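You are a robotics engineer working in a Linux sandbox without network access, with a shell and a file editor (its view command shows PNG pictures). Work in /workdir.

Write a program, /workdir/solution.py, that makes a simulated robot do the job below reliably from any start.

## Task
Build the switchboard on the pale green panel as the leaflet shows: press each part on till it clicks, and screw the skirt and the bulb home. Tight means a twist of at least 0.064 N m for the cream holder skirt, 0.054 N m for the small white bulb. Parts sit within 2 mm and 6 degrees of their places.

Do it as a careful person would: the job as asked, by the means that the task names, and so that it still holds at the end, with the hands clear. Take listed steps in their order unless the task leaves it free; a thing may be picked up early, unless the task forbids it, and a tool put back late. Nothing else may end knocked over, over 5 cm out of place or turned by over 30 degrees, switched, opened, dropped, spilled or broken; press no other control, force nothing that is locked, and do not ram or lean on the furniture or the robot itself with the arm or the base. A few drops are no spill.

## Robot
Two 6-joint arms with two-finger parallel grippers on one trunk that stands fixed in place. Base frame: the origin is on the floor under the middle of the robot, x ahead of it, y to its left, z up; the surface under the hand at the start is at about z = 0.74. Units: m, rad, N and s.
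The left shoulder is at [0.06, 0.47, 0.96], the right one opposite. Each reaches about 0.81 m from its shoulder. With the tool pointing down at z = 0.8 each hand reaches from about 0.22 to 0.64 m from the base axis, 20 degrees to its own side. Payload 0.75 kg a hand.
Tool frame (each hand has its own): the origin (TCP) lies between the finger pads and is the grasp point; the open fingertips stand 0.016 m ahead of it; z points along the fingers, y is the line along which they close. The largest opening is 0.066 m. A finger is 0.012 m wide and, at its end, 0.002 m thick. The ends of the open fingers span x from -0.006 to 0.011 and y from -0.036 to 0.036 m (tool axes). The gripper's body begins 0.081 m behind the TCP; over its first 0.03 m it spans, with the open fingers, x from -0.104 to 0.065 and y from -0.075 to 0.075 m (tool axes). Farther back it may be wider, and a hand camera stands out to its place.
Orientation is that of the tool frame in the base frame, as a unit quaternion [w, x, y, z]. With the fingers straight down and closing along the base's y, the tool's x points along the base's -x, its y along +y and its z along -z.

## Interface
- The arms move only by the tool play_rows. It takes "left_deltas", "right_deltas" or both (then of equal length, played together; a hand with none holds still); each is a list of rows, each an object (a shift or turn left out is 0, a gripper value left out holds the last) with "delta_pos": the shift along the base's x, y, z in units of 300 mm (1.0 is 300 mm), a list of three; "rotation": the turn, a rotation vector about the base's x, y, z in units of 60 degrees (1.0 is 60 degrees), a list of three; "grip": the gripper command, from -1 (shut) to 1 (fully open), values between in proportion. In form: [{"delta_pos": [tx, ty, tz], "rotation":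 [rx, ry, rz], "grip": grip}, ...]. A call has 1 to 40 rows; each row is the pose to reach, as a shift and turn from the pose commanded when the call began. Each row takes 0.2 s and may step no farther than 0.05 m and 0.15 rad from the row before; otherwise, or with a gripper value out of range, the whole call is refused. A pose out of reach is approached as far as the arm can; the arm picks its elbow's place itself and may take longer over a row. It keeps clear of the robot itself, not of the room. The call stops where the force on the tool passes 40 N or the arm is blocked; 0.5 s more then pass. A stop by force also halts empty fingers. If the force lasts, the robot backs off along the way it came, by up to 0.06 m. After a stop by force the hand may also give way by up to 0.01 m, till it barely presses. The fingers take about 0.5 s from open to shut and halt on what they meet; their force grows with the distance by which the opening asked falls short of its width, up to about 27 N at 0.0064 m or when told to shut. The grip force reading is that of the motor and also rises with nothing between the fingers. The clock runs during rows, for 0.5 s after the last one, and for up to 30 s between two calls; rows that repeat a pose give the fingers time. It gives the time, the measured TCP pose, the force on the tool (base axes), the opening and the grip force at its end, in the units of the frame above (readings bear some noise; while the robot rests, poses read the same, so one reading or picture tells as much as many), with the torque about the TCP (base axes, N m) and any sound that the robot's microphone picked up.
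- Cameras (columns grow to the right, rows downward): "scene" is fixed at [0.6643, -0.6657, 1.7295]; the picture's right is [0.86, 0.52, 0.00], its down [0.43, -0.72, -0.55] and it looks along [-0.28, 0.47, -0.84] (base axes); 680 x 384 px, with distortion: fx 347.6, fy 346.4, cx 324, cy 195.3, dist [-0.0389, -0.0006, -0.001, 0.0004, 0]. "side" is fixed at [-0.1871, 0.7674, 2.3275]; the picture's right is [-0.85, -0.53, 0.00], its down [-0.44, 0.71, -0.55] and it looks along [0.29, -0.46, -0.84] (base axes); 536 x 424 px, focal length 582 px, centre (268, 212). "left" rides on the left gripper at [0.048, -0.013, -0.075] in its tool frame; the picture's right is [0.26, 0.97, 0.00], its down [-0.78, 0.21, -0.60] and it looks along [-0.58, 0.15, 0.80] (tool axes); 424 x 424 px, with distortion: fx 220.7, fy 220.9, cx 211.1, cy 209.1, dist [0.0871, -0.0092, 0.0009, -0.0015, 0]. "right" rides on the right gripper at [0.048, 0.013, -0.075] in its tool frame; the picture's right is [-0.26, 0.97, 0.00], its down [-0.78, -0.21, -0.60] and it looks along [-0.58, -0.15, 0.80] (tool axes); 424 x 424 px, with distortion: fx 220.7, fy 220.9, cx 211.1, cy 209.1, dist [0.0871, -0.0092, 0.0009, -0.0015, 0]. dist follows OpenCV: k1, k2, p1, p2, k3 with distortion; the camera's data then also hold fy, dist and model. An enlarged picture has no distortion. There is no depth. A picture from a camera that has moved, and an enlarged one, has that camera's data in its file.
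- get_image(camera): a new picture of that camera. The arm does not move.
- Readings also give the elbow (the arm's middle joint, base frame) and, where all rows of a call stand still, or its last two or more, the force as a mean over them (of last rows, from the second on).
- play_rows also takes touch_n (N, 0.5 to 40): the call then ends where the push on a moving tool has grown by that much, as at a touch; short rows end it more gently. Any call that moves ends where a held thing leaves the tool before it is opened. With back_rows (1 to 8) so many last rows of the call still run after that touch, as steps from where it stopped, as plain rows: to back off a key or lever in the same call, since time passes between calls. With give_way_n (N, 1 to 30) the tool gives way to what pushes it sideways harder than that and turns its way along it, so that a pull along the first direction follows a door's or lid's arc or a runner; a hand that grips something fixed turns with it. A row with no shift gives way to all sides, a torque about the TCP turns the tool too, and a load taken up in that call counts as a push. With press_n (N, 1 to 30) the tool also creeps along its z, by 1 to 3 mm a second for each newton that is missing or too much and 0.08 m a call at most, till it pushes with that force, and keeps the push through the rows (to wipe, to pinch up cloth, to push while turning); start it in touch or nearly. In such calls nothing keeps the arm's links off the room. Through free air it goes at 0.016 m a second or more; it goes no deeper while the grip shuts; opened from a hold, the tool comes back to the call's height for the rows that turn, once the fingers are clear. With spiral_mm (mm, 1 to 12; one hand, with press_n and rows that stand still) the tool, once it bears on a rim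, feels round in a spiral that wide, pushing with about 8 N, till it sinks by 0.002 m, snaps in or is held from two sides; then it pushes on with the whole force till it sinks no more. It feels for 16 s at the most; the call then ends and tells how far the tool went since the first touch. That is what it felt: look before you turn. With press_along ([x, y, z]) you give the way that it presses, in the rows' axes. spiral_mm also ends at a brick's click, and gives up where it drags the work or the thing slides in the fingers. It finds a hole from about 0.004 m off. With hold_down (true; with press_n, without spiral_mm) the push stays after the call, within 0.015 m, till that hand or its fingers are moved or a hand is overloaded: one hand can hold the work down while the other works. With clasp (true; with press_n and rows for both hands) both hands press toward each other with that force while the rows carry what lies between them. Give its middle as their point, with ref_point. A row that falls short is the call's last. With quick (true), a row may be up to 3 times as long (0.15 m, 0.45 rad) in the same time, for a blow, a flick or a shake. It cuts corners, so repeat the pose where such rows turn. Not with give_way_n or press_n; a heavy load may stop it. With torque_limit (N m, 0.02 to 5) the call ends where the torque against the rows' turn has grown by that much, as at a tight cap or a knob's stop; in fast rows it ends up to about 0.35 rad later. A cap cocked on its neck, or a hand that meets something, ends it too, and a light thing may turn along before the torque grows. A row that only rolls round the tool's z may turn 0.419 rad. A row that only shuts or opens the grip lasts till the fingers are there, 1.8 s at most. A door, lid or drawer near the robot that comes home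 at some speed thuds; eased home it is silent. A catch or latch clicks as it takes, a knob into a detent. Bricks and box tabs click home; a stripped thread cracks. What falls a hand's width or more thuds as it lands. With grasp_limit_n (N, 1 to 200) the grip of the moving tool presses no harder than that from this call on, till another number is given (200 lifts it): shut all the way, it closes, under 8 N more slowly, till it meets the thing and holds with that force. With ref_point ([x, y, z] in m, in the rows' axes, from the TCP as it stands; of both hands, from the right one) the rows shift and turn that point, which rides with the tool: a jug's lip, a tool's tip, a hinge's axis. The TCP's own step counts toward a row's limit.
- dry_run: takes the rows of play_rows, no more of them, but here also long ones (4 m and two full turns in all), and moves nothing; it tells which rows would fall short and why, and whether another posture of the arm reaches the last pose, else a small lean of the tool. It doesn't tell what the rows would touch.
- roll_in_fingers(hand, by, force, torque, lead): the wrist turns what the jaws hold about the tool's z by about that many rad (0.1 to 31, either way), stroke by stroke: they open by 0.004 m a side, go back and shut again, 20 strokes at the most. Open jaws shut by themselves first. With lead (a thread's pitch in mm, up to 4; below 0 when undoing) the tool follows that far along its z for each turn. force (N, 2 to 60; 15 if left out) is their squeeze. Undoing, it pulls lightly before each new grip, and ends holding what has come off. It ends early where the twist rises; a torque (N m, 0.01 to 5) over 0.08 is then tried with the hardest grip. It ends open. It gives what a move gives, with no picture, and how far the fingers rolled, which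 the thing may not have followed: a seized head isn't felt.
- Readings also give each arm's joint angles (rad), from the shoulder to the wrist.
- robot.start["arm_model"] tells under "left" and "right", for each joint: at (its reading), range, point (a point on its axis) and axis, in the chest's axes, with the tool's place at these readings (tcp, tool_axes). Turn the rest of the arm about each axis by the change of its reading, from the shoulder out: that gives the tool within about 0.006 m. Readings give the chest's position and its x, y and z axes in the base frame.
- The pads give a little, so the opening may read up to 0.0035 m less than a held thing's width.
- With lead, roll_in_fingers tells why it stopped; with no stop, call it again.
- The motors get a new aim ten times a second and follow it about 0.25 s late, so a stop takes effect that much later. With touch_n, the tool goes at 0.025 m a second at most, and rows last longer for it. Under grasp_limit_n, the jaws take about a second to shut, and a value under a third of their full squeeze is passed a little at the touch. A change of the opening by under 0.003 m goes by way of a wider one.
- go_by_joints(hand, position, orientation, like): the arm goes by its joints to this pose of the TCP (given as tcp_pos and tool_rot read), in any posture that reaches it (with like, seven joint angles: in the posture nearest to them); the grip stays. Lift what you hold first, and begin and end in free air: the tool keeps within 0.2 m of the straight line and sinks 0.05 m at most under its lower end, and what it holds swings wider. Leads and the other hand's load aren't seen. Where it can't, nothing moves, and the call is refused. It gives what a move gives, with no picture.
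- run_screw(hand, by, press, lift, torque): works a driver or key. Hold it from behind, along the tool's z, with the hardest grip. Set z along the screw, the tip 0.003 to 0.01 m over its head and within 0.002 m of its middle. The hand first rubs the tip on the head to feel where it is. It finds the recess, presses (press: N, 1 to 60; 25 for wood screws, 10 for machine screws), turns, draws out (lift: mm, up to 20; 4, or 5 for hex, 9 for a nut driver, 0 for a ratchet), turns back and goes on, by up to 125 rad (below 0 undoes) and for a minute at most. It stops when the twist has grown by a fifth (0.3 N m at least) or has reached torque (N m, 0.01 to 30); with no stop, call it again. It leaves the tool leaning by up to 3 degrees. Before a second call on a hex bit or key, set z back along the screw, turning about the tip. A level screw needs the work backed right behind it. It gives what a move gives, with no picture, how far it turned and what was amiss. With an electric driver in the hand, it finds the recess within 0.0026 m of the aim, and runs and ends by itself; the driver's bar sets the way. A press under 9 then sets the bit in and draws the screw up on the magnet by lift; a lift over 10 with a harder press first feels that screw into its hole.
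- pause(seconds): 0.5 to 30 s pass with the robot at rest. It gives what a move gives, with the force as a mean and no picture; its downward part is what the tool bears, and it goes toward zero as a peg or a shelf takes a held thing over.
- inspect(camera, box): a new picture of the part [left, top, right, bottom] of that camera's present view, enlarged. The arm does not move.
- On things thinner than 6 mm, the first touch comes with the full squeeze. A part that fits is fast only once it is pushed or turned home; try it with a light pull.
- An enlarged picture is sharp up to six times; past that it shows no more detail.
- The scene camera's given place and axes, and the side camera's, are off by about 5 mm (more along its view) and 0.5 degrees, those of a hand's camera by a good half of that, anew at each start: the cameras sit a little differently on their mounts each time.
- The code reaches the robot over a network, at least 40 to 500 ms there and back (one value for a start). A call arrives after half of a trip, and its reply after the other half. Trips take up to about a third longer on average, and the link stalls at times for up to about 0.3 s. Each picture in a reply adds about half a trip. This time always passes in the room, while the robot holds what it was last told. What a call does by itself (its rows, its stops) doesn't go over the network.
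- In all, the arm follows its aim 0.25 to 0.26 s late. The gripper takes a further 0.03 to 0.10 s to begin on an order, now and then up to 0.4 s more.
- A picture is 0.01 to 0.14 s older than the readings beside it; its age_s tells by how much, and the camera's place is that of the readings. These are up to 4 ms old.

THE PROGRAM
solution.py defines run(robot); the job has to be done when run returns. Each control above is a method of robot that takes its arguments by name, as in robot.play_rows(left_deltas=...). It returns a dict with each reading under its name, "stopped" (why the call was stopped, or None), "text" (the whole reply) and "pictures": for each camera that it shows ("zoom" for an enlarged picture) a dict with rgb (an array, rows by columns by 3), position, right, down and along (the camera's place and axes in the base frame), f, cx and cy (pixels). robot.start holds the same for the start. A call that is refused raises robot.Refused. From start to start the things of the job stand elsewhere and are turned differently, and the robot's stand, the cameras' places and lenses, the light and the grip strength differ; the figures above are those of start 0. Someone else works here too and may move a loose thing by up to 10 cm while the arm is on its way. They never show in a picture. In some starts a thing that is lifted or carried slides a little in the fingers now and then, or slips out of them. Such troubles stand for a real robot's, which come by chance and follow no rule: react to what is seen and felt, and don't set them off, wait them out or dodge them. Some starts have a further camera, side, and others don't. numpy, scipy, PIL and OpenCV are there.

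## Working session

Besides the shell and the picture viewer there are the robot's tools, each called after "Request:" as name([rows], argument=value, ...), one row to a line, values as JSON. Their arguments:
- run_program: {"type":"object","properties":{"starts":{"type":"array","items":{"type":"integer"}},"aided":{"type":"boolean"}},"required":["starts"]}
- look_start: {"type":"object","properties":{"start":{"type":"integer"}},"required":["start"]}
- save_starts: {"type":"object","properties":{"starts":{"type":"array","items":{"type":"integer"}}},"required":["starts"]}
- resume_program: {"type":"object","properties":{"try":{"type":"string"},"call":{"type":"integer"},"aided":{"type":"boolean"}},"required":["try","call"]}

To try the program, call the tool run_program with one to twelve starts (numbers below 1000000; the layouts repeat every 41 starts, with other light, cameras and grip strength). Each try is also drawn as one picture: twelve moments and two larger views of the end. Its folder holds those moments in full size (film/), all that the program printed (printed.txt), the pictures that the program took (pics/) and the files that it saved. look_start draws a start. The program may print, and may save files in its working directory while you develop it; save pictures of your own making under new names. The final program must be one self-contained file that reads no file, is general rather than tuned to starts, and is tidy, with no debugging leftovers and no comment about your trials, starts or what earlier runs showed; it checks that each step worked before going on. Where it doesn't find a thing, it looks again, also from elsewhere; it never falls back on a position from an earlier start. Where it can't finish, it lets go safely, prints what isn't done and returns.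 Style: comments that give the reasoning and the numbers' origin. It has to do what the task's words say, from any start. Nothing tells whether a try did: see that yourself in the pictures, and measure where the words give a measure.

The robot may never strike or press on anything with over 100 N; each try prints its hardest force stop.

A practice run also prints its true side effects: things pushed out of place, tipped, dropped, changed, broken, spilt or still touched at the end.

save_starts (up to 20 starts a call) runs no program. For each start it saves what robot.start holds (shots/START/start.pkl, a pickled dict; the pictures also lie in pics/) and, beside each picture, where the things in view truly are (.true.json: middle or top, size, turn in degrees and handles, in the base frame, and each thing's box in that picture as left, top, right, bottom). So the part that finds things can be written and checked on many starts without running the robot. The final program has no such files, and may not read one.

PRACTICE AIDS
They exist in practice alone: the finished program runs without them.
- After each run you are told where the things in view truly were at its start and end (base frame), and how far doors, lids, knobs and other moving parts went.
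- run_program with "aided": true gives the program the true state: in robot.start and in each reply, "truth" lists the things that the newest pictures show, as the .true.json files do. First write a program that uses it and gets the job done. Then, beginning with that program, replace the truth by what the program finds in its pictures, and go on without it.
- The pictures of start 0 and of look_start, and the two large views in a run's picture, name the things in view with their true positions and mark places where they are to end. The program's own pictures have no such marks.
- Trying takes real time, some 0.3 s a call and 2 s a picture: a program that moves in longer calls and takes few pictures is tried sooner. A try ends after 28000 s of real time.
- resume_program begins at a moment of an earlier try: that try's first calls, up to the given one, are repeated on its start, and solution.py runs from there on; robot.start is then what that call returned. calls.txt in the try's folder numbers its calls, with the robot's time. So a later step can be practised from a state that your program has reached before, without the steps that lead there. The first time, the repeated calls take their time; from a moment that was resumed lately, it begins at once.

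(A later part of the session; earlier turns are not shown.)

```bash
cd /workdir && ls -la --time-style=full-iso runs/039_start233 && cat runs/039_start233/printed.txt | tail -30; tail -25 runs/039_start233/calls.txt; ls -la --time-style=full-iso runs/039_start233/pics | sort -k9 -n | tail -8; for r in runs/039_*; do echo $r $(stat -c %y $r/calls.txt) $(stat -c %y $r/solution.py); done; free -m; nproc; df -h /workdir | tail -1; dmesg 2>/dev/null | tail -5
```

```text
total 1464
drwxr-xr-x   4 agent agent    4096 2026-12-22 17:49:22.108264724 +0000 .
drwxr-xr-x 223 agent agent   12288 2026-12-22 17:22:27.692337225 +0000 ..
-rw-r--r--   1 agent agent   13348 1970-01-01 00:00:00.000000000 +0000 calls.txt
drwxr-xr-x   2 agent agent    4096 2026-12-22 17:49:22.044264726 +0000 film
-rw-r--r--   1 agent agent 1304038 1970-01-01 00:00:00.000000000 +0000 film.png
drwxr-xr-x   2 agent agent   12288 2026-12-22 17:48:41.937134601 +0000 pics
-rw-r--r--   1 agent agent       0 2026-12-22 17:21:12.686985813 +0000 printed.txt
-rw-r--r--   1 agent agent  140653 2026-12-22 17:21:12.068019583 +0000 solution.py
599 1168.0 s play_rows
600 1169.3 s play_rows
601 1170.5 s play_rows
602 1171.9 s play_rows
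603 1173.6 s play_rows
604 1173.9 s inspect
605 1183.1 s play_rows
606 1184.4 s play_rows
607 1184.7 s inspect
608 1186.7 s play_rows
609 1187.0 s inspect
610 1188.8 s play_rows
611 1190.1 s play_rows
612 1191.3 s play_rows
613 1192.5 s play_rows
614 1193.8 s play_rows
615 1195.0 s play_rows
616 1196.2 s play_rows
617 1197.4 s play_rows
618 1198.8 s play_rows
619 1201.1 s play_rows
620 1204.0 s play_rows
621 1204.3 s inspect
622 1207.5 s play_rows
623 1207.8 s inspect
-rw-r--r-- 1 agent agent    204 1970-01-01 00:00:00.000000000 +0000 660_zoom.json
-rw-r--r-- 1 agent agent 217592 1970-01-01 00:00:00.000000000 +0000 660_zoom.png
-rw-r--r-- 1 agent agent    203 1970-01-01 00:00:00.000000000 +0000 662_zoom.json
-rw-r--r-- 1 agent agent 212961 1970-01-01 00:00:00.000000000 +0000 662_zoom.png
-rw-r--r-- 1 agent agent    201 1970-01-01 00:00:00.000000000 +0000 675_zoom.json
-rw-r--r-- 1 agent agent 199773 1970-01-01 00:00:00.000000000 +0000 675_zoom.png
-rw-r--r-- 1 agent agent    203 1970-01-01 00:00:00.000000000 +0000 677_zoom.json
-rw-r--r-- 1 agent agent 191237 1970-01-01 00:00:00.000000000 +0000 677_zoom.png
runs/039_start233 1970-01-01 00:00:00.000000000 +0000 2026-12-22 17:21:12.068019583 +0000
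runs/039_start234 1970-01-01 00:00:00.000000000 +0000 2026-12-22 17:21:46.477402936 +0000
runs/039_start235 1970-01-01 00:00:00.000000000 +0000 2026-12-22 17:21:46.957471950 +0000
runs/039_start236 1970-01-01 00:00:00.000000000 +0000 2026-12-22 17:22:27.701004796 +0000
runs/039_start237 1970-01-01 00:00:00.000000000 +0000 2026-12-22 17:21:44.481711603 +0000
runs/039_start238 1970-01-01 00:00:00.000000000 +0000 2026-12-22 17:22:24.496553203 +0000
runs/039_start239 1970-01-01 00:00:00.000000000 +0000 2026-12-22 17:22:23.368337419 +0000
runs/039_start240 1970-01-01 00:00:00.000000000 +0000 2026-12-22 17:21:11.112340664 +0000
runs/039_start241 1970-01-01 00:00:00.000000000 +0000 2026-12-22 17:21:12.545046267 +0000
runs/039_start242 1970-01-01 00:00:00.000000000 +0000 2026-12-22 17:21:48.679433544 +0000
runs/039_start255 1970-01-01 00:00:00.000000000 +0000 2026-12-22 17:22:25.680335578 +0000
runs/039_start259 1970-01-01 00:00:00.000000000 +0000 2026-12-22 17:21:11.877456198 +0000
               total        used        free      shared  buff/cache   available
Mem:            3984         377        3505          13         355        3607
Swap:              0           0           0
2
/dev/vda        252G   11G   72G  13% /
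```

View /workdir/runs/039_start233/film.png

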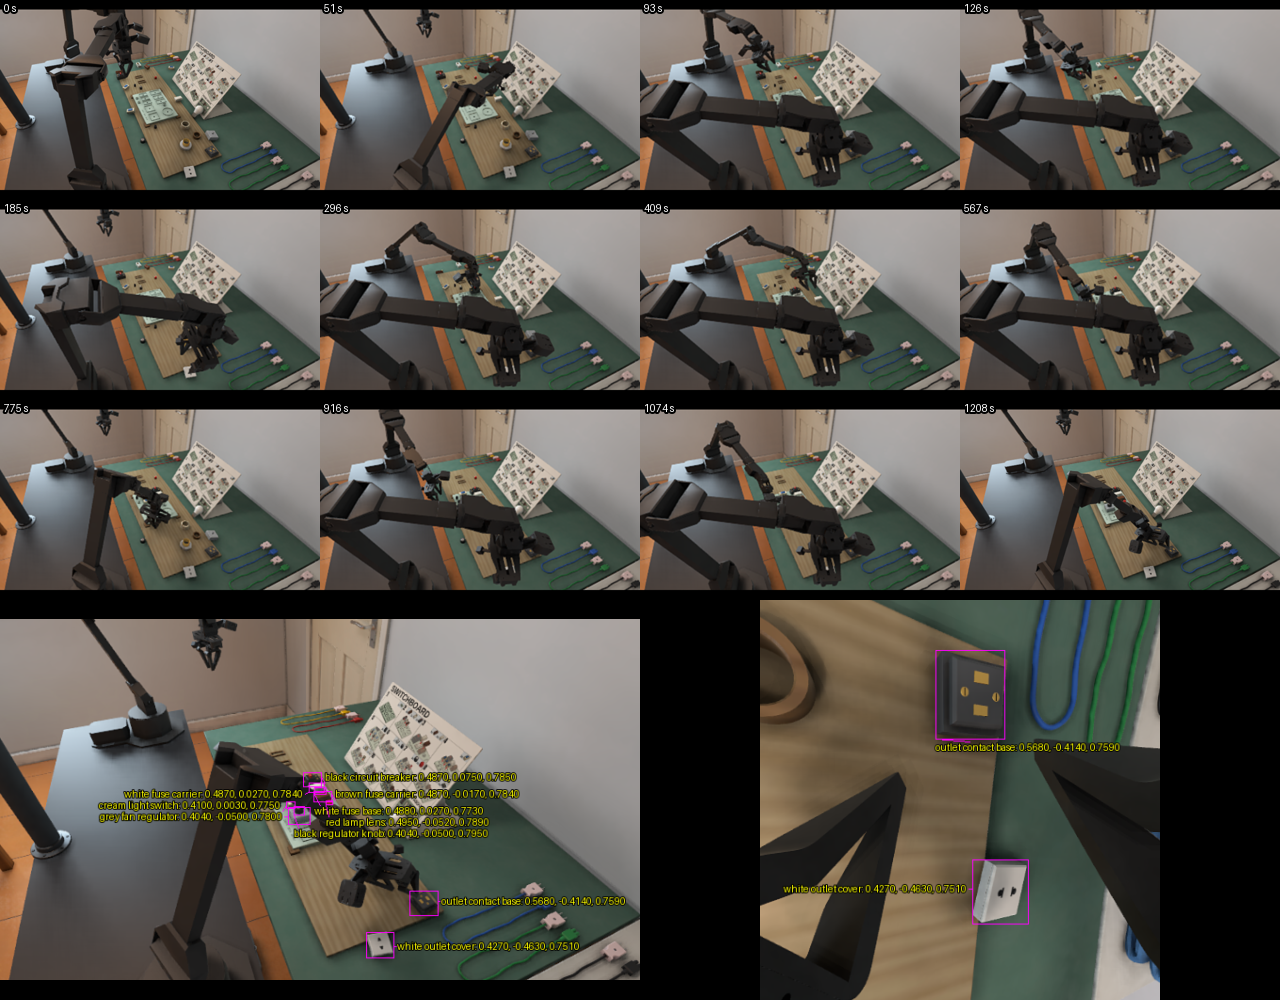

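```bash
cd /workdir && sed -n 833,925p solution.py; sed -n 1385,1460p solution.py; sed -n 1520,1705p solution.py
```

```text
def box_points(low, high, spacing):
    """Points on the faces of a box."""
    axes = [np.linspace(a, b, int(np.ceil((b - a) / spacing)) + 1) for a, b in zip(low, high)]
    points = np.stack(np.meshgrid(*axes, indexing="ij"), -1).reshape(-1, 3)
    return points[((points == low) | (points == high)).any(1)]


def finger_points():
    points = []
    for z in (16, 13, 10, 7, 4, 0, -4, -8, -13, -18, -24, -30, -37, -45, -53, -64):
        left, right, inner, outer = finger_section(z)
        for x in np.linspace(left, right, 3 if z > -10 else 5):
            points += [(x, inner, z), (x, outer, z)]
    return np.array(points) * MM


FINGER = finger_points()
# Rail, motor, the camera housings on either side, and the wrist (tool frame, mm).
HAND_BODY = np.vstack([box_points(low, high, 16) for low, high in (
    ((-22, -75, -100), (22, 75, -77)), ((-39, -25, -135), (29, 25, -85)),
    ((-105, -23, -135), (-58, 23, -91)), ((36, -25, -94), (61, 25, -70)),
    ((-40, -40, -200), (40, 40, -168)))]) * MM


def fingers_at(opening):
    one = FINGER + [0, opening / 2, 0]
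    return np.vstack([one, one * [1, -1, 1]])


def hand_at(opening):
    return np.vstack([fingers_at(opening), HAND_BODY])


def clearance(poses, points, solids, enough=0.03):
    """For each pose, the least distance of the points that it carries from the solids."""
    poses = np.asarray(poses).reshape(-1, 4, 4)
    least = np.full(len(poses), float(enough))
    if not len(poses):
        return least
    # Points are taken in small bunches, and only bunches near a solid are looked at closely.
    _, bunch = np.unique(np.floor(points / 0.045), axis=0, return_inverse=True)
    members = [points[bunch.ravel() == k] for k in range(bunch.max() + 1)]
    middles = np.array([m.mean(0) for m in members])
    radii = np.array([np.linalg.norm(m - c, axis=1).max() for m, c in zip(members, middles)])
    placed = carry(poses, middles)
    for solid in solids:
        near = solid.distance(placed) - radii < least[:, None]
        for k in np.flatnonzero(near.any(0)):
            which = np.flatnonzero(near[:, k])
            closest = solid.distance(carry(poses[which], members[k])).min(1)
            least[which] = np.minimum(least[which], closest)
    return least


def aimed_poses(arm, target, distances, rng, count=2500, widest=55 * DEG):
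    """Joint angles from which the hand's camera sees the target just beyond the fingertips.

    Also gives the tool poses and the lines of sight.
    """
    azimuth, slant = rng.uniform(-np.pi, np.pi, count), widest * rng.uniform(0, 1, count)
    sight_turn = spin(2, azimuth) @ spin(1, -slant) @ spin(2, rng.uniform(-np.pi, np.pi, count))
    # This line of sight, 12 degrees from the fingers' own direction, is free of them.
    rotation = sight_turn @ DOWNWARD @ spin(1, 12 * DEG)
    sight = -sight_turn[..., 2]
    eye = target - sight * rng.uniform(*distances, (count, 1))
    tools = frame(rotation, eye - rotation @ arm.mount[:3, 3])
    q = arm.joints_for(tools)
    good = (arm.room(q) > 0.02) & (np.abs(q[:, 3]) < 1.4)
    return q[good], tools[good], sight[good]


# What stands fixed round the panel: corners in its frame (mm), from pictures laid on that frame.
FIXTURES = {"table": ((-900, -1200, -200), (900, 1200, -23)),
            "board": ((-95, -524, -40), (195, 316, -14)),
            **{f"corner block {k}": ((x, y, -30), (x + 36, y + 36, -1))
               for k, (x, y) in enumerate(itertools.product((-72, 95), (-243, 0)))},
            "panel": ((-62, -233, -30), (121, 26, 0)),
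            "rims": ((-55, -223, 0), (111, 15, 4.2)),
            "nest 1": ((16, 141, -20), (69, 167, -8)),
            "nest 2": ((16, 208, -20), (69, 234, -8)),
            "cup": ((123, -409, -20), (161, -371, 4.5))}
TABLE_CORNERS = np.array([(-172, -700), (420, 495)]) * MM
# The robot's stand and the arms' feet, grown by the room that the robot itself keeps from them.
STAND = [Solid(np.eye(4), (-0.4, -0.8, 0), (0.19, 0.8, 0.835)),
         Solid(np.eye(4), (-0.09, 0.32, 0), (0.21, 0.62, 0.86), True),
         Solid(np.eye(4), (-0.09, -0.62, 0), (0.21, -0.32, 0.86), True)]
# The leaflet is an A3 sheet that leans back by 30 degrees behind the board, turned a little.
LEAFLET = Shape(sweep(["white", (0, 0, 0), (0.6, 210, 0), (0.6, 210, 297), (0, 0, 297)]))
# What it hides, with 3 mm to spare and with the prop behind it.
LEAFLET_BLOCK = loft([[(back, 214, z), (-3, 214, z), (-3, -214, z), (back, -214, z)]
                      for back, z in ((0, -4), (150, 85), (2, 301))]).reshape(-1, 4, 3)


class Grasps:
    """Ways to hold a kind of part: tool poses in its frame, with their widths and costs.

    The part's own symmetry gives the rest of them, such as those with the hand turned round.
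    """

    def __init__(self, kind):
        rows = [(pose, width, cost + 3 * rank) for rank, band in enumerate(kind.bands)
                for pose, width, cost in self.on_band(kind, *band)]
        self.poses, self.widths, self.costs = map(np.array, zip(*rows))
        # Half the usual gap has to do where nothing else will: a breaker that lies on its side
        # can be stood up only by its ends, which are 6 mm closer than the open fingers.
        keep = self.widths + TAKING_GAP / 2 <= FULL_OPENING
        for width in np.unique(self.widths):
            which = self.widths == width
            own = clearance(self.poses[which], hand_at(width + 4 * MM), kind.solids(np.eye(4)))
            keep[which] &= own > 0.8 * MM
        self.poses, self.widths, self.costs = self.poses[keep], self.widths[keep], self.costs[keep]
        self.openings = np.minimum(self.widths + TAKING_GAP, FULL_OPENING)
        self.costs += 3 * (self.widths + TAKING_GAP - self.openings) / MM

    @staticmethod
    def on_band(kind, half_x, half_y, low, high):
        heights = np.linspace(low + 4.5 * MM, high - 2 * MM, 3 if high - low > 10 * MM else 2)
        faces = [(0, half_y, half_x), (np.pi / 2, half_x, half_y)][:2 if len(kind.turns) == 2 else 1]
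        for (azimuth, half, length), lean, z in itertools.product(faces, np.arange(-180, 180, 7.5), heights):
            rotation = spin(2, azimuth) @ spin(1, lean * DEG) @ DOWNWARD
            # A thin round part that lies is gripped above its axis, or the tips would meet the table.
            share = 0.45 if not kind.shape.rounded else 0.35 * (length < 10 * MM)
            for aside in {0, -share * length, share * length}:
                point = spin(2, azimuth) @ [aside, 0, z]
                # A deep grip across the narrow side, over the middle, is the steadiest.
                cost = (z - heights[0]) / (12 * MM) + 2.5 * (aside != 0) + 0.8 * (half > length)
                yield frame(rotation, point - rotation @ PINCH), 2 * half, cost


def way_out(tools):
    """The direction nearest to straight up along which open fingers leave what is between them."""
    closing = tools[..., :3, 1]
    return unit(UP - closing * closing[..., 2:])


def rate_poses(arm, tools, openings, solids):
    """What working at each of the tool poses costs; infinite where the arm or hand can't be."""
    costs = np.full(len(tools), np.inf)
    # Beyond 60 degrees of lean the hand meets the table, and so it does rolled by 40 degrees.
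    ids = np.flatnonzero((tools[:, 2, 2] < -0.47) & (np.abs(tools[:, 2, 1]) < 0.64))
    q = arm.joints_for(tools[ids])
    room = np.minimum(arm.room(q), arm.room(arm.joints_for(shifted(tools[ids], 0.03 * UP))) + 0.02)
    fits = (room > 0.02) & (np.abs(q[:, 3]) < 1.9)
    ids, q, room = ids[fits], q[fits], room[fits]
    # Near a straight elbow or wrist the arm is less exact and reads more friction.
    costs[ids] = (3 * (1 + tools[ids, 2, 2]) + 12 * tools[ids, 2, 1] ** 2 + 0.4 * q[:, 3] ** 2
                  + 8 * np.maximum(0.15 - room, 0) + 6 * np.maximum(0.55 - q[:, 4], 0)
                  + 4 * np.maximum(1.0 - q[:, 2], 0))
    body = clearance(tools[ids], HAND_BODY, solids, 16 * MM)
    costs[ids] += np.where(body > 4 * MM, 3 * (1 - body / (16 * MM)) ** 2, np.inf)
    ids = ids[np.isfinite(costs[ids])]
    for opening in np.unique(openings[ids]):
        which = ids[openings[ids] == opening]
        tips = clearance(tools[which], fingers_at(opening), solids, 5 * MM)
        costs[which] += np.where(tips > 0.8 * MM, 4 * (1 - tips / (5 * MM)) ** 2, np.inf)
    return costs


def rate_places(arm, kind, places, grasps, openings, solids):
    """For each place of a part and each grasp: the least cost, and which of its turns has it."""
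    costs = []
    for some in np.array_split(places, len(places) // 16 + 1):
        tools = (some[:, None] @ kind.turns)[:, :, None] @ grasps
        spread = np.broadcast_to(openings, tools.shape[:3]).ravel()
        costs.append(rate_poses(arm, tools.reshape(-1, 4, 4), spread, solids).reshape(tools.shape[:3]))
    costs = np.concatenate(costs)
    return costs.min(1), costs.argmin(1)


def free_spots(arms, room, thing, rng):
    """Bare, flat places (x, y) to set the thing down on: some for both arms, some for each."""
    radius = thing.kind.shape.radius
    # This range keeps 26 mm from the table's edge, and off the cables.
    local = rng.uniform((-0.146, -0.52, 0), (0.2, 0.33, 0), (5000, 3))
    spots = carry(room.table, local)
    spots[:, 2] = room.floor(spots)
    rim = room.floor(spots[:, None] + (radius + 4 * MM) * spin(2, np.arange(8) * np.pi / 4)[:, 0])
    solids = [s for name, s in room.fixtures().items() if name not in ("table", "board")]
    solids += [s for t in room.things if t is not thing for s in t.kind.solids(t.pose)]
    free = np.min([solid.distance(spots + 6 * MM * UP) for solid in solids], 0) - radius
    good = (np.ptp(rim, axis=1) < 1 * MM) & (free > 10 * MM) & (spots[:, 2] < room.panel[2, 3] - 5 * MM)
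    spots, crowding = spots[good, :2], np.maximum(45 * MM - free[good], 0)
    # At 0.43 m from its shoulder a hand can lean to all sides; beyond 0.6 m only outward.
    astray = np.abs([np.linalg.norm(spots - arm.shoulder[:2], axis=1) - 0.43 for arm in arms])
    astray += 6 * np.maximum(astray - 0.17, 0)
    chosen, taken = [], np.zeros(len(spots))
    for awkward in [astray.max(0)] * 4 + list(astray) * 2:
        chosen.append(spots[(awkward + 3 * crowding + taken).argmin()])
        taken += np.linalg.norm(spots - chosen[-1], axis=1) < 50 * MM
    return np.array(chosen)


class Planner:
    """The cheapest way of one thing to its seat, if need be by way of places on the table.

    Setting it down and taking it again hands it to the other arm, turns it, or, with the hand
    leaning first one way and then the other, stands it up.
    """

    def __init__(self, arms, room, thing, seat, rng):
        self.arms, self.room, self.thing, self.rng = arms, room, thing, rng
        self.kind, self.grasps = thing.kind, Grasps(thing.kind)
        self.solids = {arm: room.solids(arm, thing) for arm in arms}
        self.spots = self.places = self.to_go = ()
        # For each arm and grasp, what the rest of the way costs once the thing is held so.
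        self.holding = {arm: self.rate_seat(arm, seat, self.grasps.poses, self.grasps.widths)[0]
                        + self.grasps.costs / 2 for arm in arms}

    def rate(self, arm, places, grasps, openings):
        return rate_places(arm, self.kind, places, grasps, openings, self.solids[arm])

    def rate_seat(self, arm, seat, grasps, widths):
        """At the seat a leaning hand costs extra: it is softer there, and presses less straight."""
        costs, turns = self.rate(arm, seat[None], grasps, widths + LEAVING_GAP)
        q = arm.joints_for(seat @ self.kind.turns[turns[0]] @ grasps)
        costs = costs[0] + 14 * (1 + grasps[:, 2, 2]) + 12 * (np.sin(q[:, 3]) * np.sin(q[:, 4])) ** 2
        if self.thing.name == "bulb":
            # Its globe hides its cap from a camera that looks down more steeply than 56 degrees.
            camera = carry(grasps, arm.mount[None, :3, 3])[:, 0]
            costs += 25 * np.maximum(34 * DEG - angle_between(camera, UP), 0)
        return costs, turns[0]

    def laid_out(self, rotations):
        """The thing's poses in each of the attitudes on each of the free spots."""
        return resting(self.kind.shape, np.tile(rotations, (len(self.spots), 1, 1)),
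                       np.repeat(self.spots, len(rotations), 0), self.room)

    def add_places(self):
        """Lay out the places on the table, and the cost from each of them to the seat."""
        kind, grasps, up = self.kind, self.grasps, self.thing.pose[2, 2]
        rotations = list(spin(2, np.arange(0, 360 / len(kind.turns), 15) * DEG))
        for rest in kind.rests[1:2] * int(up < 0.8) + kind.rests[-1:] * int(up < -0.9):
            rotations += list(spin(2, np.arange(0, 360, 30) * DEG) @ rest)
        self.spots = free_spots(self.arms, self.room, self.thing, self.rng)
        self.places = self.laid_out(rotations)
        there = np.hstack([self.rate(arm, self.places, grasps.poses, grasps.openings)[0]
                           + grasps.costs / 2 for arm in self.arms])
        holding = np.hstack([self.holding[arm] for arm in self.arms])
        for _ in range(5):
            self.to_go = REGRASP + (there + holding).min(1)
            holding = np.minimum(holding, (there + self.to_go[:, None]).min(0))
        self.holding = dict(zip(self.arms, np.split(holding, len(self.arms))))

    def taking(self):
        """The cheapest way to take the thing where it lies."""
        grasps, pose, choices = self.grasps, levelled(self.thing), []
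        for arm in self.arms:
            costs, turns = self.rate(arm, pose[None], grasps.poses, grasps.openings)
            costs = costs[0] + grasps.costs / 2 + self.holding[arm]
            k = costs.argmin()
            choices.append(Taking(costs[k], arm, pose @ self.kind.turns[turns[0, k]], grasps.poses[k],
                                  grasps.widths[k], grasps.openings[k], False))
        cheapest = min(choice.cost for choice in choices)
        if cheapest > REGRASP + 4 and not len(self.places):
            self.add_places()
            return self.taking()
        if cheapest > 6 * REGRASP:
            tools, widths, openings, extra = rough_grasps(self.thing)
            for arm in self.arms:
                costs = rate_poses(arm, tools, openings, self.room.solids(arm)) + extra + 6 * REGRASP
                k = costs.argmin()
                choices.append(Taking(costs[k], arm, pose, inverse(pose) @ tools[k], widths[k], openings[k], True))
        choice = min(choices, key=lambda choice: choice.cost)
        if not np.isfinite(choice.cost):
            raise Stuck(self.thing)
        return choice

    def placing(self, hold, seat=None, to_stay=False):
        """Where the thing goes next as it is really held, and whether that is the seat.

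        A thing that is to stay there a while keeps off the strip where parts change hands.
        """
        arm, grasp, width, direct = hold.arm, hold.grasp, max(hold.width, hold.arm.width * (hold.arm.grip < 0)), np.inf
        if seat is not None:
            (direct,), turned = self.rate_seat(arm, seat, grasp[None], np.array([width]))
        if direct > REGRASP + 2 and not len(self.places):
            self.add_places()
        if len(self.places):
            # If nothing else will do, the part goes down tilted as it is. If it has slid till the
            # fingertips stand out below it, it has to drop a little.
            places = np.r_[self.places, self.laid_out(spin(2, np.arange(0, 360, 30) * DEG) @ hold.pose[:3, :3])]
            to_go = np.r_[np.minimum(self.to_go, 60), np.full(len(places) - len(self.places), 80)]
            to_go += 70 * to_stay * (np.abs(places[:, 1, 3]) < 0.25)
            drops = np.repeat([0, 3, 6, 10], len(places))
            places = shifted(np.tile(places, (4, 1, 1)), drops[:, None] * MM * UP)
            costs, turns = self.rate(arm, places, grasp[None], np.array([min(width + TAKING_GAP, FULL_OPENING)]))
            costs = costs[:, 0] + np.tile(to_go, 4) + 2 * drops
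            k = costs.argmin()
            if costs[k] < direct:
                return places[k] @ self.kind.turns[turns[k, 0]], False
        if not np.isfinite(direct):
            raise Trouble(f"no place for the {self.thing.name} as it is held")
        return seat @ self.kind.turns[turned[0]], True


def find_way(arm, goal, points, solids):
    """Joint angles, a row apart, that take the points (tool frame) clear of the solids to the goal.

    It should keep 18 mm from them; only straight over its two ends may there be as little room
    as there is at those. The lowest such way wins, so that a part that slips has not far to fall.
    """
    start, best = arm.q, (np.inf, 0, None)
    ends = arm.pose_at(np.array([start, goal]))
    tight = clearance(ends, points, solids)
    tight -= 0.15 * np.abs(tight) + 0.5 * MM

    def shortfall(path):
        tools = arm.pose_at(path)
        aside = np.linalg.norm(tools[:, None, :2, 3] - ends[:, :2, 3], axis=2)
        need = np.minimum((tight + 0.4 * np.maximum(aside - 12 * MM, 0)).min(1), 18 * MM)
        room = clearance(tools, points, solids, 18 * MM)
        touches = room.min() < min(*tight, 3 * MM)
        return np.linalg.norm(np.maximum(need - room, 0)) + touches, touches

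    # Going 25 mm higher is worth it for a millimetre more room.
    heights = (0, 0.025, 0.05, 0.09, 0.14, 0.22)
    for price, first, last, fold in sorted((0.04 * (first + last + 0.3 * fold), first, last, fold)
                                           for first in heights for last in heights for fold in (0, 0.35, 0.7)):
        if price >= best[0]:
            break
        corners = np.array([start, arm.raised(start, first), arm.raised(goal, last), goal])
        # Folding the elbow draws the hand in, away from the leaflet.
        middle = corners[1:3].mean(0) + fold * np.array([0, -0.6, 1, 0, -0.4, 0])
        corners = np.insert(corners, 2, np.clip(middle, JOINT_LOW, JOINT_HIGH) if fold else middle, 0)
        fine = np.vstack([np.linspace(a, b, int(np.abs(b - a).max() / 0.025) + 2)
                          for a, b in zip(corners, corners[1:])])
        if price + shortfall(fine[::5])[0] < best[0]:
            short, touches = shortfall(fine)
            best = min(best, (price + short, touches, corners), key=lambda entry: entry[0])
    _, touches, corners = best
    if touches:
        raise Trouble("no free way for the hand")
    return [q for a, b in zip(corners, corners[1:]) if (a != b).any() for q in arm.joint_line(a, b)] or [goal]


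# ---------------------------------------------------------------------------------------------
# Getting about and looking
# ---------------------------------------------------------------------------------------------

# The leaflet's steps. Each has its part and seat, and in mm: how high the part sits above the
# panel, over what depth it slides in, and how far above home its catch or thread begins to bear.
Step = collections.namedtuple("Step", "part seat height depth bearing")
STEPS = [Step(part, seat, *np.array(lengths) * MM) for part, seat, *lengths in (
    ("breaker", "breaker", 0, 4, 2.5), ("white base", "white base", 0, 4, 2.5),
    ("brown base", "brown base", 0, 4, 2.5), ("white carrier", "white base", 8, 11, 9),
    ("brown carrier", "brown base", 8, 11, 9), ("switch", "switch 1", 0, 4, 2.5),
    ("switch", "switch 2", 0, 4, 2.5), ("switch", "switch 3", 0, 4, 2.5),
    ("bush", "bush 1", 0, 4, 2.5), ("bush", "bush 2", 0, 4, 2.5),
    ("regulator", "regulator", 0, 4, 2.5), ("lamp body", "lamp body", 0, 4, 2.5),
    ("knob", "regulator", 24, 10, 5.5), ("lens", "lamp body", 17, 8, 4),
    ("holder", "holder", 0, 4, 2.5), ("outlet base", "outlet base", 0, 4, 2.5),
    ("skirt", "holder", 16, 22, 5.5), ("cover", "outlet base", 13, 7, 4.5),
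    ("bulb", "holder", 19, 19, 10.5))]
```

```bash
cd /workdir && sed -n 1030,1108p solution.py; sed -n 1706,1760p solution.py; sed -n 1806,1900p solution.py; sed -n 1981,1990p solution.py; sed -n 2158,2176p solution.py; sed -n 2555,2607p solution.py; grep -n "class View" -A48 solution.py; cat dev/harness.py | head -60
```

```text
def likeness(colours, middle, spread):
    off = colours - np.array(middle, np.float32)
    light = off[..., 0] / np.where(off[..., 0] < 0, spread[0], spread[1])
    return np.exp(-0.5 * (light ** 2 + (off[..., 1] ** 2 + off[..., 2] ** 2) / spread[2] ** 2))


def paint_odds(view, room):
    """For each paint a half-size map: 1 where a pixel has it, -1 where not, 0 where unknown."""
    logs = np.log(cv2.resize(view.rgb.astype(np.float32), None, fx=0.5, fy=0.5,
                             interpolation=cv2.INTER_AREA) + 4)
    colours = np.dstack([logs[..., 1], logs[..., 0] - logs[..., 1], logs[..., 2] - logs[..., 1]])
    pixels = np.moveaxis(np.indices(logs.shape[:2])[::-1], 0, -1).reshape(-1, 2) * 2 + 0.5
    ground = view.on_level(pixels, BOARD_Z)
    local = carry(inverse(room.table), ground)[:, :2]
    known = ((local > TABLE_CORNERS[0]) & (local < TABLE_CORNERS[1])).all(1)
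    # The leaflet's foot is lower than the board, so the rays are followed farther.
    known &= ~hidden(view.on_level(pixels, BOARD_Z - 20 * MM), view.eye, np.vstack([view.screens, room.screens()]))
    known, near, expected = known.reshape(logs.shape[:2]), {}, np.zeros_like(colours)
    fixtures = room.fixtures()
    for name in ("table", "board", "panel"):
        flat = np.c_[ground[:, :2], np.full(len(ground), fixtures[name].pose[2, 3])]
        beyond = fixtures[name].distance(flat).reshape(known.shape)
        expected[beyond < 0], near[name] = GROUNDS[name][0], beyond < 25 * MM
    near["cup"] = near["board"]
    # The light's own colour is what most of the ground agrees on; it may drift over the picture.
    surplus = colours - expected
    cast = np.median(surplus[known], 0) if known.any() else np.zeros(3, np.float32)
    for reach in (80, 80, 30):
        weight = (likeness(surplus - cast, (0, 0, 0), (0.25, 0.25, 0.06)) * known).astype(np.float32)
        total = cv2.blur(np.dstack([surplus * weight[..., None], weight]), (2 * reach + 1,) * 2)
        cast = (total[..., :3] + 0.02 * cast) / (total[..., 3:] + 0.02)
    colours -= cast
    bare = np.max([likeness(colours, *GROUNDS[name]) * near[name] for name in GROUNDS], 0) + 0.04
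    odds = [0.6 * likeness(colours, *PAINTS[name]) for name in PAINTS]
    return np.array([(paint - bare) / (paint + bare) * known for paint in odds], np.float32)


def paint_gain(shape, poses, views):
    """For each view and pose, the area in which the picture has the shape's paints, less the rest.

    Glare can make a part look like wood in one view, so what speaks against it counts a tenth.
    """
    paints = np.array([list(PAINTS).index(colour) for colour in shape.spot_colours])
    # Sides take on the colour of the ground, so they count half.
    trust = 0.75 + 0.25 * np.clip(2 * poses[:, 2, :3] @ shape.spot_normals.T - 1, -1, 1)
    points, gains = carry(poses, shape.spots), []
    for view in views:
        toward = ((view.eye - poses[:, :3, 3])[:, None] @ poses[:, :3, :3])[:, 0]
        sizes = shape.spot_sizes[(toward @ DIRECTIONS.T).argmax(1)]
        pixels = view.project(points)[0]
        column, row = np.moveaxis((np.clip(pixels, 0, view.size - 1) / 2).astype(int), -1, 0)
        gains.append((sizes * trust * view.odds[paints, row, column] * view.contains(pixels)).sum(1))
    return np.maximum(gains, 0.1 * np.array(gains))


def resting(shape, rotations, places, room):
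    """Poses with the shape's middle over the places (x, y) and its lowest point on the floor."""
    heights = (shape.corners - shape.middle) @ rotations[:, 2].T
    middles = np.c_[places, np.zeros(len(places))]
    middles[:, 2] = room.floor(middles) - heights.min(0)
    return frame(rotations, middles - rotations @ shape.middle)


def paint_search(kind, rest, spots, views, room, rng):
    """The best pose by paint for one way of lying, with the middle near one of the spots (x, y)."""
    count = 80 if kind.shape.rounded and rest[2, 2] ** 2 > 0.9 else 260
    # A guess is x, y, yaw, and two small tilts.
    guesses = np.c_[spots[rng.integers(len(spots), size=count)], rng.uniform(-np.pi, np.pi, count),
                    np.zeros((count, 2))]
    for spread in (1, 0.6, 0.35, 0):
        rotations = spin(2, guesses[:, 2]) @ spin(0, guesses[:, 3]) @ spin(1, guesses[:, 4]) @ rest
        poses = resting(kind.shape, rotations, guesses[:, :2], room)
        gains = paint_gain(kind.shape, poses, views).mean(0) * (1 - 0.3 * (guesses[:, 3:] ** 2).sum(1))
        best = np.argsort(-gains)[:5]
        jitter = rng.normal(size=(60, 5)) * [3 * MM, 3 * MM, 0.2, 0.15, 0.15] * spread
        guesses = np.vstack([guesses[best], np.repeat(guesses[best], 12, 0) + jitter])
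    return gains[best[0]], poses[best[0]]


def square(middle, half_x, half_y):
    return middle + np.array([(a * half_x, b * half_y, 0) for a in (-1, 1) for b in (-1, 1)])


class Eyes:
    """Moves the hands through free air and keeps the picture of the room up to date."""

    def __init__(self, robot):
        self.robot, self.arms = robot, [Arm(robot, name) for name in ("right", "left")]
        self.kinds, self.rng = part_kinds(), np.random.default_rng(0)
        # The steps still to do, and for a seat how many catches there could not be made to click.
        self.steps, self.doubts, self.active = list(STEPS), {}, None
        # Where the hand was when this step's part got away over the panel.
        self.lost_at = None
        # The panel stands about here; this only tells the first look where to go.
        self.room = Room(frame(position=(0.41, 0.08, PANEL_Z)))

    @property
    def wanted(self):
        return [step.part for step in self.steps]

    # ----- getting about

    def parked(self, arm):
        return arm.joints_for(frame(spin(2, 0.3 * arm.side) @ DOWNWARD, (0.3, 0.55 * arm.side, 1.0)))

    def travel(self, arm, goal, opening=None, hold=None, rest=1):
        """Take the arm, and what it holds, to joint angles, with the other arm parked."""
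        if self.active not in (arm, None):
            self.travel(self.active, self.parked(self.active), rest=0)
        self.active = arm
        arm.regain_aim()
        points = hand_at(max(arm.width, opening or 0))
        if hold:
            points = np.vstack([points, hold.spots[::2]])
        solids = self.room.solids(arm, hold and hold.thing)
        arm.follow(find_way(arm, goal, points, solids), rest, opening)

    def nearest_arm(self, point):
        """The arm whose shoulder is nearer, with 8 cm allowed for the one that is at work."""
        return min(self.arms, key=lambda arm: np.linalg.norm(arm.shoulder - point) - 0.08 * (arm is self.active))

    def view_of(self, arm, target, half, distances, sight=-UP):
        """Look at a square round the target, as nearly along the line of sight as the room allows."""
        q, tools, sights = aimed_poses(arm, target, distances, self.rng, 4000, 70 * DEG)
        order = np.argsort(angle_between(sights, sight) + 0.12 * np.abs(q - arm.q).sum(1))[:200]
        order = order[clearance(tools[order], hand_at(FULL_OPENING), self.room.solids(arm)) > 25 * MM]
        if not len(order):
            return None
        self.travel(arm, q[order[0]], FULL_OPENING)
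        return arm.look(target + half * np.r_[np.eye(3), -np.eye(3)], 1.0)

    # ----- calibrating

    def find_panel(self):
    def update(self, views, near=None, within=np.inf):
        """Replace the loose things near a point by those that the views show there."""
        room, before = self.room, self.room.loose()
        room.things = [t for t in room.things
                       if t.seated or near is not None and np.linalg.norm((t.middle - near)[:2]) > within]
        kinds = {name: self.kinds[name] for name in dict.fromkeys(self.wanted)}
        found = find_things(views, room, kinds, self.rng, near, within + 25 * MM, before)
        room.things += found
        return found

    def survey(self):
        """Look over the whole table on a lattice that differs each time, and then into its gaps."""
        lattice = [(x, y, 0) for k, y in enumerate(np.arange(-0.58, 0.4, 0.16))
                   for x in (-0.09, 0.07, 0.23)[::(-1) ** k]]
        targets = carry(self.room.table, lattice + self.rng.uniform(-0.02, 0.02, 3) * [1, 1, 0])
        spots = carry(self.room.table, [(x, y, -0.005) for y in np.arange(-0.62, 0.42, 0.03)
                                        for x in np.arange(-0.14, 0.23 + 0.08 * (abs(y + 0.1) > 0.25), 0.03)])
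        spots = spots[self.room.fixtures()["panel"].distance(spots) > 0]
        targets[:, 2], views = BOARD_Z, []
        for arm in sorted(self.arms, key=lambda arm: arm is not self.active):
            own = targets[targets[:, 1] * arm.side > 0][::-arm.side]
            views += filter(None, [self.view_of(arm, target, 0.14, (0.28, 0.33)) for target in own])
            for spot in spots[spots[:, 1] * arm.side > 0][::arm.side]:
                if not any(view.shows(square(spot, 12 * MM, 12 * MM)) for view in views):
                    views += filter(None, [self.view_of(arm, spot, 0.14, (0.28, 0.33))])
        leaflet = find_leaflet(views, self.room.table)
        if leaflet is not None:
            self.room.leaflet, self.room.leaflet_doubt = leaflet, np.zeros(3)
        self.update(views)
        self.room.unseen = []

    def views_round(self, point, half, distances):
        """Look at a place from above and from aside."""
        arm = self.nearest_arm(point)
        aslant = spin(2, self.rng.choice([-1, 1]) * 60 * DEG) @ unit((point - arm.shoulder) * [1, 1, 0])
        views = [self.view_of(arm, point, half, distances, sight) for sight in (-UP, 0.7 * aslant - UP)]
        return [view for view in views if view]

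    def look_round(self, point, half, distances, within):
        """Take over what lies round a place."""
        views = self.views_round(point, half, distances)
        return self.update(views, point, within) if views else []

    def search_near(self, point):
        """A part that is moved, or that falls, stays within about 12 cm of where it was."""
        self.look_round(np.r_[point[:2], BOARD_Z], 0.16, (0.27, 0.33), 0.14)

    def examine(self, thing):
        """Look closely at a thing that has been seen from afar; search near by if it has gone."""
        radius = thing.kind.shape.radius
        found = self.look_round(thing.middle, radius + 25 * MM, (0.14, 0.2), 12 * MM + radius / 2)
        for other in found:
            other.examined = np.linalg.norm(other.middle - thing.middle) < 25 * MM
        self.room.things = [t for t in self.room.things if not (t.examined and t.quality < 0.33)]
        if not any(other.examined for other in found) and thing.quality > 0.3:
            self.search_near(thing.middle)

    def locate(self, name, seat):
        """A loose part of this name, freshly examined."""
        family = next(colours for _, colours in FAMILIES if self.kinds[name].colour in colours)
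        for thing in self.room.loose():
            thing.examined = False
        for _ in range(9):
            loose = self.room.loose()
            named = [t for t in loose if t.name == name]
            if any(t.examined for t in named):
                return next(t for t in named if t.examined)
            # Failing the name, it may have been taken for another part of its colour.
            named = named or [t for t in loose if t.kind.colour in family and not t.examined and (
                t.quality < 0.45 or [u.name for u in loose].count(t.name) > self.wanted.count(t.name))]
            if not named:
                break
            self.examine(min(named, key=lambda t: np.linalg.norm(t.middle - seat[:3, 3]) - t.quality))
        if self.lost_at is not None:
            views = self.views_round(self.lost_at, 60 * MM, (0.14, 0.2))
            thing = views and find_by_edges(name, self.kinds[name], self.lost_at, views, self.room, self.rng)
            if thing:
                self.room.things.append(thing)
                return thing
        # The next try begins from a new survey.
        self.survey()
        raise Trouble(f"the {name} is not to be found")


# ---------------------------------------------------------------------------------------------
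# Seeing from close by
# ---------------------------------------------------------------------------------------------

# A close-fitting cap that clicks while it is gripped is jerked into line, and that levers the
# part beneath it out of its catch. So these are let go once they are on, and then pressed.
CAPS = ("knob", "lens", "cover")
# After so many failures with one grasp, a part is put down and looked at afresh.
PATIENCE = 3


    def see_lying(self, arm, thing, pose):
        """The pose of a thing under the hand, as this hand's camera has it from here."""
        shape = thing.kind.shape
        view = arm.look(carry(pose, shape.corners), 1.2 + 15 * MM / shape.radius)
        seen, share = best_fit(shape, around(pose, 3 * MM), view, lying_doubt(4, 1.5, 1.5, 4),
                               np.vstack([view.screens, self.room.screens()]), (2.5, 2, 1.5, 1, 0.7, 0.5, 0.35))
        if share < 0.3:
            raise Trouble(f"the {thing.name} is not where it was")
        return seen

    def take(self, thing, taking):
        arm = taking.arm
        self.come_over(arm, taking.pose @ taking.grasp, taking.opening)
        thing.pose = self.see_lying(arm, thing, taking.pose)
        self.come_down(arm, thing.pose @ taking.grasp)
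        arm.open_to(0)
        grasp = squared(inverse(thing.pose) @ arm.pose, thing.kind.shape, taking.width, arm.width)
        self.hold = hold = Hold(arm, thing, grasp, taking.width)
        # A rough grasp may jam askew. That is good enough to move the part, but not to seat it.
        hold.failures = PATIENCE * taking.rough
        if hold.firm or taking.rough and hold.filled:
            arm.move(shifted(arm.pose, 25 * MM * UP), 0.01)
        else:
            arm.open_to(taking.opening)
        if not hold.filled:
            raise Trouble(f"the {thing.name} is not in the fingers")
        self.see_held(hold)

    def lift_clear(self, hold):
    def pick_up(self, thing):
        step = next(step for step in self.steps if step.part == thing.name)
        self.planner = Planner(self.arms, self.room, thing, self.seat_pose(step), self.rng)
        self.take(thing, self.planner.taking())

    def clear_spot(self, point):
        """Move the part that lies at a point to a place where it is easy to take."""
        def things_there():
            return [t for t in self.room.loose() if np.linalg.norm(t.middle - point) < 25 * MM]

        if not self.hold and things_there():
            self.examine(things_there()[0])
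        if not self.hold and things_there():
            self.pick_up(things_there()[0])
        if self.hold:
            self.set_down(self.hold, self.planner.placing(self.hold, to_stay=True)[0])
        return not things_there()

    def make_room(self, thing):
        """Move one of a part's neighbours away: a leaning hand needs about 15 cm of free table."""
        near = [t.middle for t in self.room.loose() if 0 < np.linalg.norm(t.middle - thing.middle) < 0.15]
        if near:
            self.clear_spot(near[self.rng.integers(len(near))])

    def is_hemmed_in(self, thing):
        """Whether the parts that are seated before this one will leave no good grasp on it."""
        last = max(k for k, step in enumerate(STEPS) if step.part == thing.name)
        built, grasps = copy.copy(self.room), Grasps(thing.kind)
        built.things = [Thing(step.part, self.kinds[step.part], self.seat_pose(step)) for step in STEPS[:last]]
        return all(rate_places(arm, thing.kind, levelled(thing)[None], grasps.poses, grasps.openings,
                               built.solids(arm))[0].min() > 9 for arm in self.arms)

    def fetch(self, step):
        """One grasp's worth of the part's way; tells whether it is now in its seat."""
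        if not self.hold:
            self.pick_up(self.locate(step.part, self.seat_pose(step)))
        hold = self.hold
        fit_to_seat = hold.thing.name == step.part and hold.failures < PATIENCE
        goal, is_seat = self.planner.placing(hold, self.seat_pose(step) if fit_to_seat else None)
        if not is_seat:
            self.set_down(hold, goal)
            if hold.failures:
                self.find_panel_again()
            return False
        try:
            (self.set_on if step.part in PITCHES else self.press_on)(hold, goal, step)
        finally:
            if hold.thing.seated:
                self.part = hold.thing
                self.part.pose = shifted(self.seat_pose(step), step.bearing * (step.part in PITCHES) * UP)
        self.let_go(hold.arm)
        return True

99:class View:
100-    """An enlarged picture (these have no distortion) with the pose of its camera."""
101-
102-    def __init__(self, picture, pose):
103-        self.rgb = np.asarray(picture["rgb"])
104-        self.f = float(picture["f"])
105-        self.centre = np.array([picture["cx"], picture["cy"]], float)
106-        self.size = np.array(self.rgb.shape[1::-1])
107-        self.pose = pose
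108-
109-    @property
110-    def eye(self):
111-        return self.pose[:3, 3]
112-
113-    def project(self, points):
114-        """Pixels and depths of points in the base frame."""
115-        c = (points - self.eye) @ self.pose[:3, :3]
116-        depth = np.maximum(c[..., 2], 1e-4)
117-        return c[..., :2] * (self.f / depth)[..., None] + self.centre, depth
118-
119-    def contains(self, pixels, margin=0):
120-        return ((pixels >= margin) & (pixels <= self.size - 1 - margin)).all(-1)
121-
122-    def shows(self, points):
123-        """Whether all the points are in the picture, and none is behind a finger."""
124-        return self.contains(self.project(points)[0], 4).all() and not hidden(points, self.eye, self.screens).any()
125-
126-    def rays(self, pixels):
127-        flat = (np.asarray(pixels, float) - self.centre) / self.f
128-        return np.concatenate([flat, np.ones_like(flat[..., :1])], -1) @ self.pose[:3, :3].T
129-
130-    def on_level(self, pixels, z):
131-        """Where the pixels' rays meet the level plane at height z."""
132-        rays = self.rays(pixels)
133-        return self.eye + rays * ((z - self.eye[2]) / np.minimum(rays[..., 2], -1e-6))[..., None]
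134-
135-
136-# ---------------------------------------------------------------------------------------------
137-# The arms
138-# ---------------------------------------------------------------------------------------------
139-
140-# Link lengths from robot.start["arm_model"]. The left arm is the right one with joints 1, 4 and
141-# 6 counted the other way round, so one set of formulas serves both.
142-UPPER_ARM, ELBOW_BEND = np.hypot(0.06, 0.3), np.arctan2(0.06, 0.3)
143-FOREARM, HAND = 0.3, 0.1998
144-# The joints' ranges, less room for calibration offsets and lag. The elbow and the wrist pitch
145-# also keep off their straight positions, where friction alone reads as 40 N.
146-JOINT_LOW = np.array([-2.9, -1.7, 0.74, -2.9, 0.25, -2.9])
147-JOINT_HIGH = np.array([2.9, 1.21, 2.9, 2.9, 2.1, 2.9])
import pickle,time,os,sys,traceback,io
np.set_printoptions(precision=2,suppress=True,linewidth=200)
LOG=open('log.txt','w'); ST=dict(n=0,calls=0,t=0,t0=time.time())
START=int(os.getcwd().split('start')[-1]) if 'start' in os.getcwd() else -1
def log(*a): print(*a,file=LOG,flush=True)
def draw(shape,pose,v,im,screens=None):
    ids,m=shape.outline(carry(inverse(pose),v.eye[None])[0]); p=carry(pose,shape.edge_points[ids]); k=~hidden(p,v.eye,v.screens if screens is None else screens)
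    for a,w in zip(v.project(p[k])[0],m[k]): cv2.circle(im,tuple(np.round(a.clip(-999,999)*16).astype(int)),12,(255,0,255) if w>.5 else (0,255,255),-1,cv2.LINE_AA,4)
def show(tag,view,items,*words,screens=None):
    ST['n']+=1; im=view.rgb.copy(); name='%03d_%s'%(ST['n'],tag)
    for s,p in items: draw(s,p,view,im,screens)
    cv2.imwrite('ov_'+name+'.jpg',im[...,::-1],[1,88]); log('   ',name,*words)
    pickle.dump(({k:x for k,x in view.__dict__.items() if k not in('tensor','odds')},[p for _,p in items]),open('v_'+name+'.pkl','wb'))
def show_found(job,views,found):
    words=['%s %.0f q%.2f (%.0f %.0f)'%(f.name,angle_between(f.pose[:3,2],UP)/DEG,f.quality,*f.middle[:2]*1e3) for f in found]
    for k,v in enumerate(views): show('see' if len(views)<3 else 'survey',v,[(f.kind.shape,f.pose) for f in found if v.contains(v.project(f.middle)[0],-30)],*(['; '.join(words)] if k==0 else [])) if k==0 or len(views)<3 else pickle.dump(({k:x for k,x in v.__dict__.items() if k not in('tensor','odds')},[]),open('v_%03d_survey%02d.pkl'%(ST['n'],k),'wb'))
def change(a,b,shape): return '%s %s'%((carry(b,shape.middle[None])-carry(a,shape.middle[None]))[0]*1e3,turn_vector(b[:3,:3]@a[:3,:3].T)/DEG)
def extra(reply):
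    return [l[:150] for l in reply['text'].split('\n') if not l.startswith(('left_','right_','chest','time','stops so far')) and 'joints allow' not in l]
def state(arm,grasp,seat,tag):
    d=inverse(seat)@arm.pose@inverse(grasp); log('    ',tag,(seat[:3,:3]@d[:3,3])*1e3,turn_vector(d[:3,:3])/DEG,arm.force,'%.1f'%(arm.width*1e3),extra(arm.reply))
def where():
    tb=sys.exc_info()[2]; fr=traceback.extract_tb(tb) if tb else traceback.extract_stack()
    return '>'.join(f.name for f in fr if f.filename.endswith('solution.py') and f.name not in('run','persist','<lambda>','do_step','f','where','play','follow','advance'))
class Counted:
    def __init__(s,r): s.r=r; s.start=r.start; s.Refused=r.Refused
    def __getattr__(s,n):
        def f(**k):
            if time.time()-ST['t0']>globals().get('CAP',3300): raise SystemError('dev time cap')
            out=getattr(s.r,n)(**k); ST['calls']+=1; ST['t']=out.get('time',ST['t'])
            if 'snap' in out['text'] and ST.get('k') in DEAF.get(START,[]):
                DEAF[START].remove(ST['k']); out['text']=out['text'].replace('snap','',1); log('  !! DEAF')
            if out.get('stopped') or 'heard' in out['text']: log('  !! call',ST['calls'],where(),extra(out))
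            if n=='inspect' and out.get('truth'):
                T=[t for t in out['truth'] if any(k in t['name'] for k in ('bulb','skirt','holder'))]
                if ST.get('screw'): log('      TRUTH',' | '.join('%s z%.1f..%.1f yaw %s tilt %s'%(t['name'].split()[-1],*np.array(t.get('foot_top_z',[0,0]))*1e3,t.get('yaw'),t.get('tilt')) for t in T))
            return out
        return f
def dump(job,tag):
    for a in job.arms: a.reply={k:x for k,x in a.reply.items() if k!='pictures'}
    b=io.BytesIO(); dd={k:x for k,x in job.__dict__.items() if k not in('kinds','planner','part','hold')}
    def pack(o):
        if isinstance(o,Counted): return ('robot',)
        if isinstance(o,Kind): return ('kind',next(n for n,k in job.kinds.items() if k is o))
        if isinstance(o,(Room,Thing,Solid)): return ('obj',type(o).__name__,{k:pack(x) for k,x in o.__dict__.items()})
        if isinstance(o,Arm): return ('arm',o.name)
        if isinstance(o,Step): return ('step',STEPS.index(o))
        if isinstance(o,list): return ('list',[pack(x) for x in o])
        return ('raw',o)
    pickle.dump((ST['calls'],{a.name:{k:pack(x) for k,x in a.__dict__.items()} for a in job.arms},{k:pack(x) for k,x in dd.items()}),open('state_%s.pkl'%tag,'wb'))
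    log('== state',tag,'call',ST['calls'],'t %.0f real %.0f'%(ST['t'],time.time()-ST['t0']))
def restore(robot,path):
    ST['calls'],arms,dd=pickle.load(open(path,'rb')); job=Job.__new__(Job); job.kinds=part_kinds(); A={n:Arm.__new__(Arm) for n in arms}
    def un(p):
        if p[0]=='robot': return robot
        if p[0]=='kind': return job.kinds[p[1]]
        if p[0]=='step': return STEPS[p[1]]
        if p[0]=='arm': return A[p[1]]
        if p[0]=='list': return [un(x) for x in p[1]]
        if p[0]=='obj': c=globals()[p[1]]; o=c.__new__(c); o.__dict__.update({k:un(x) for k,x in p[2].items()}); return o
```

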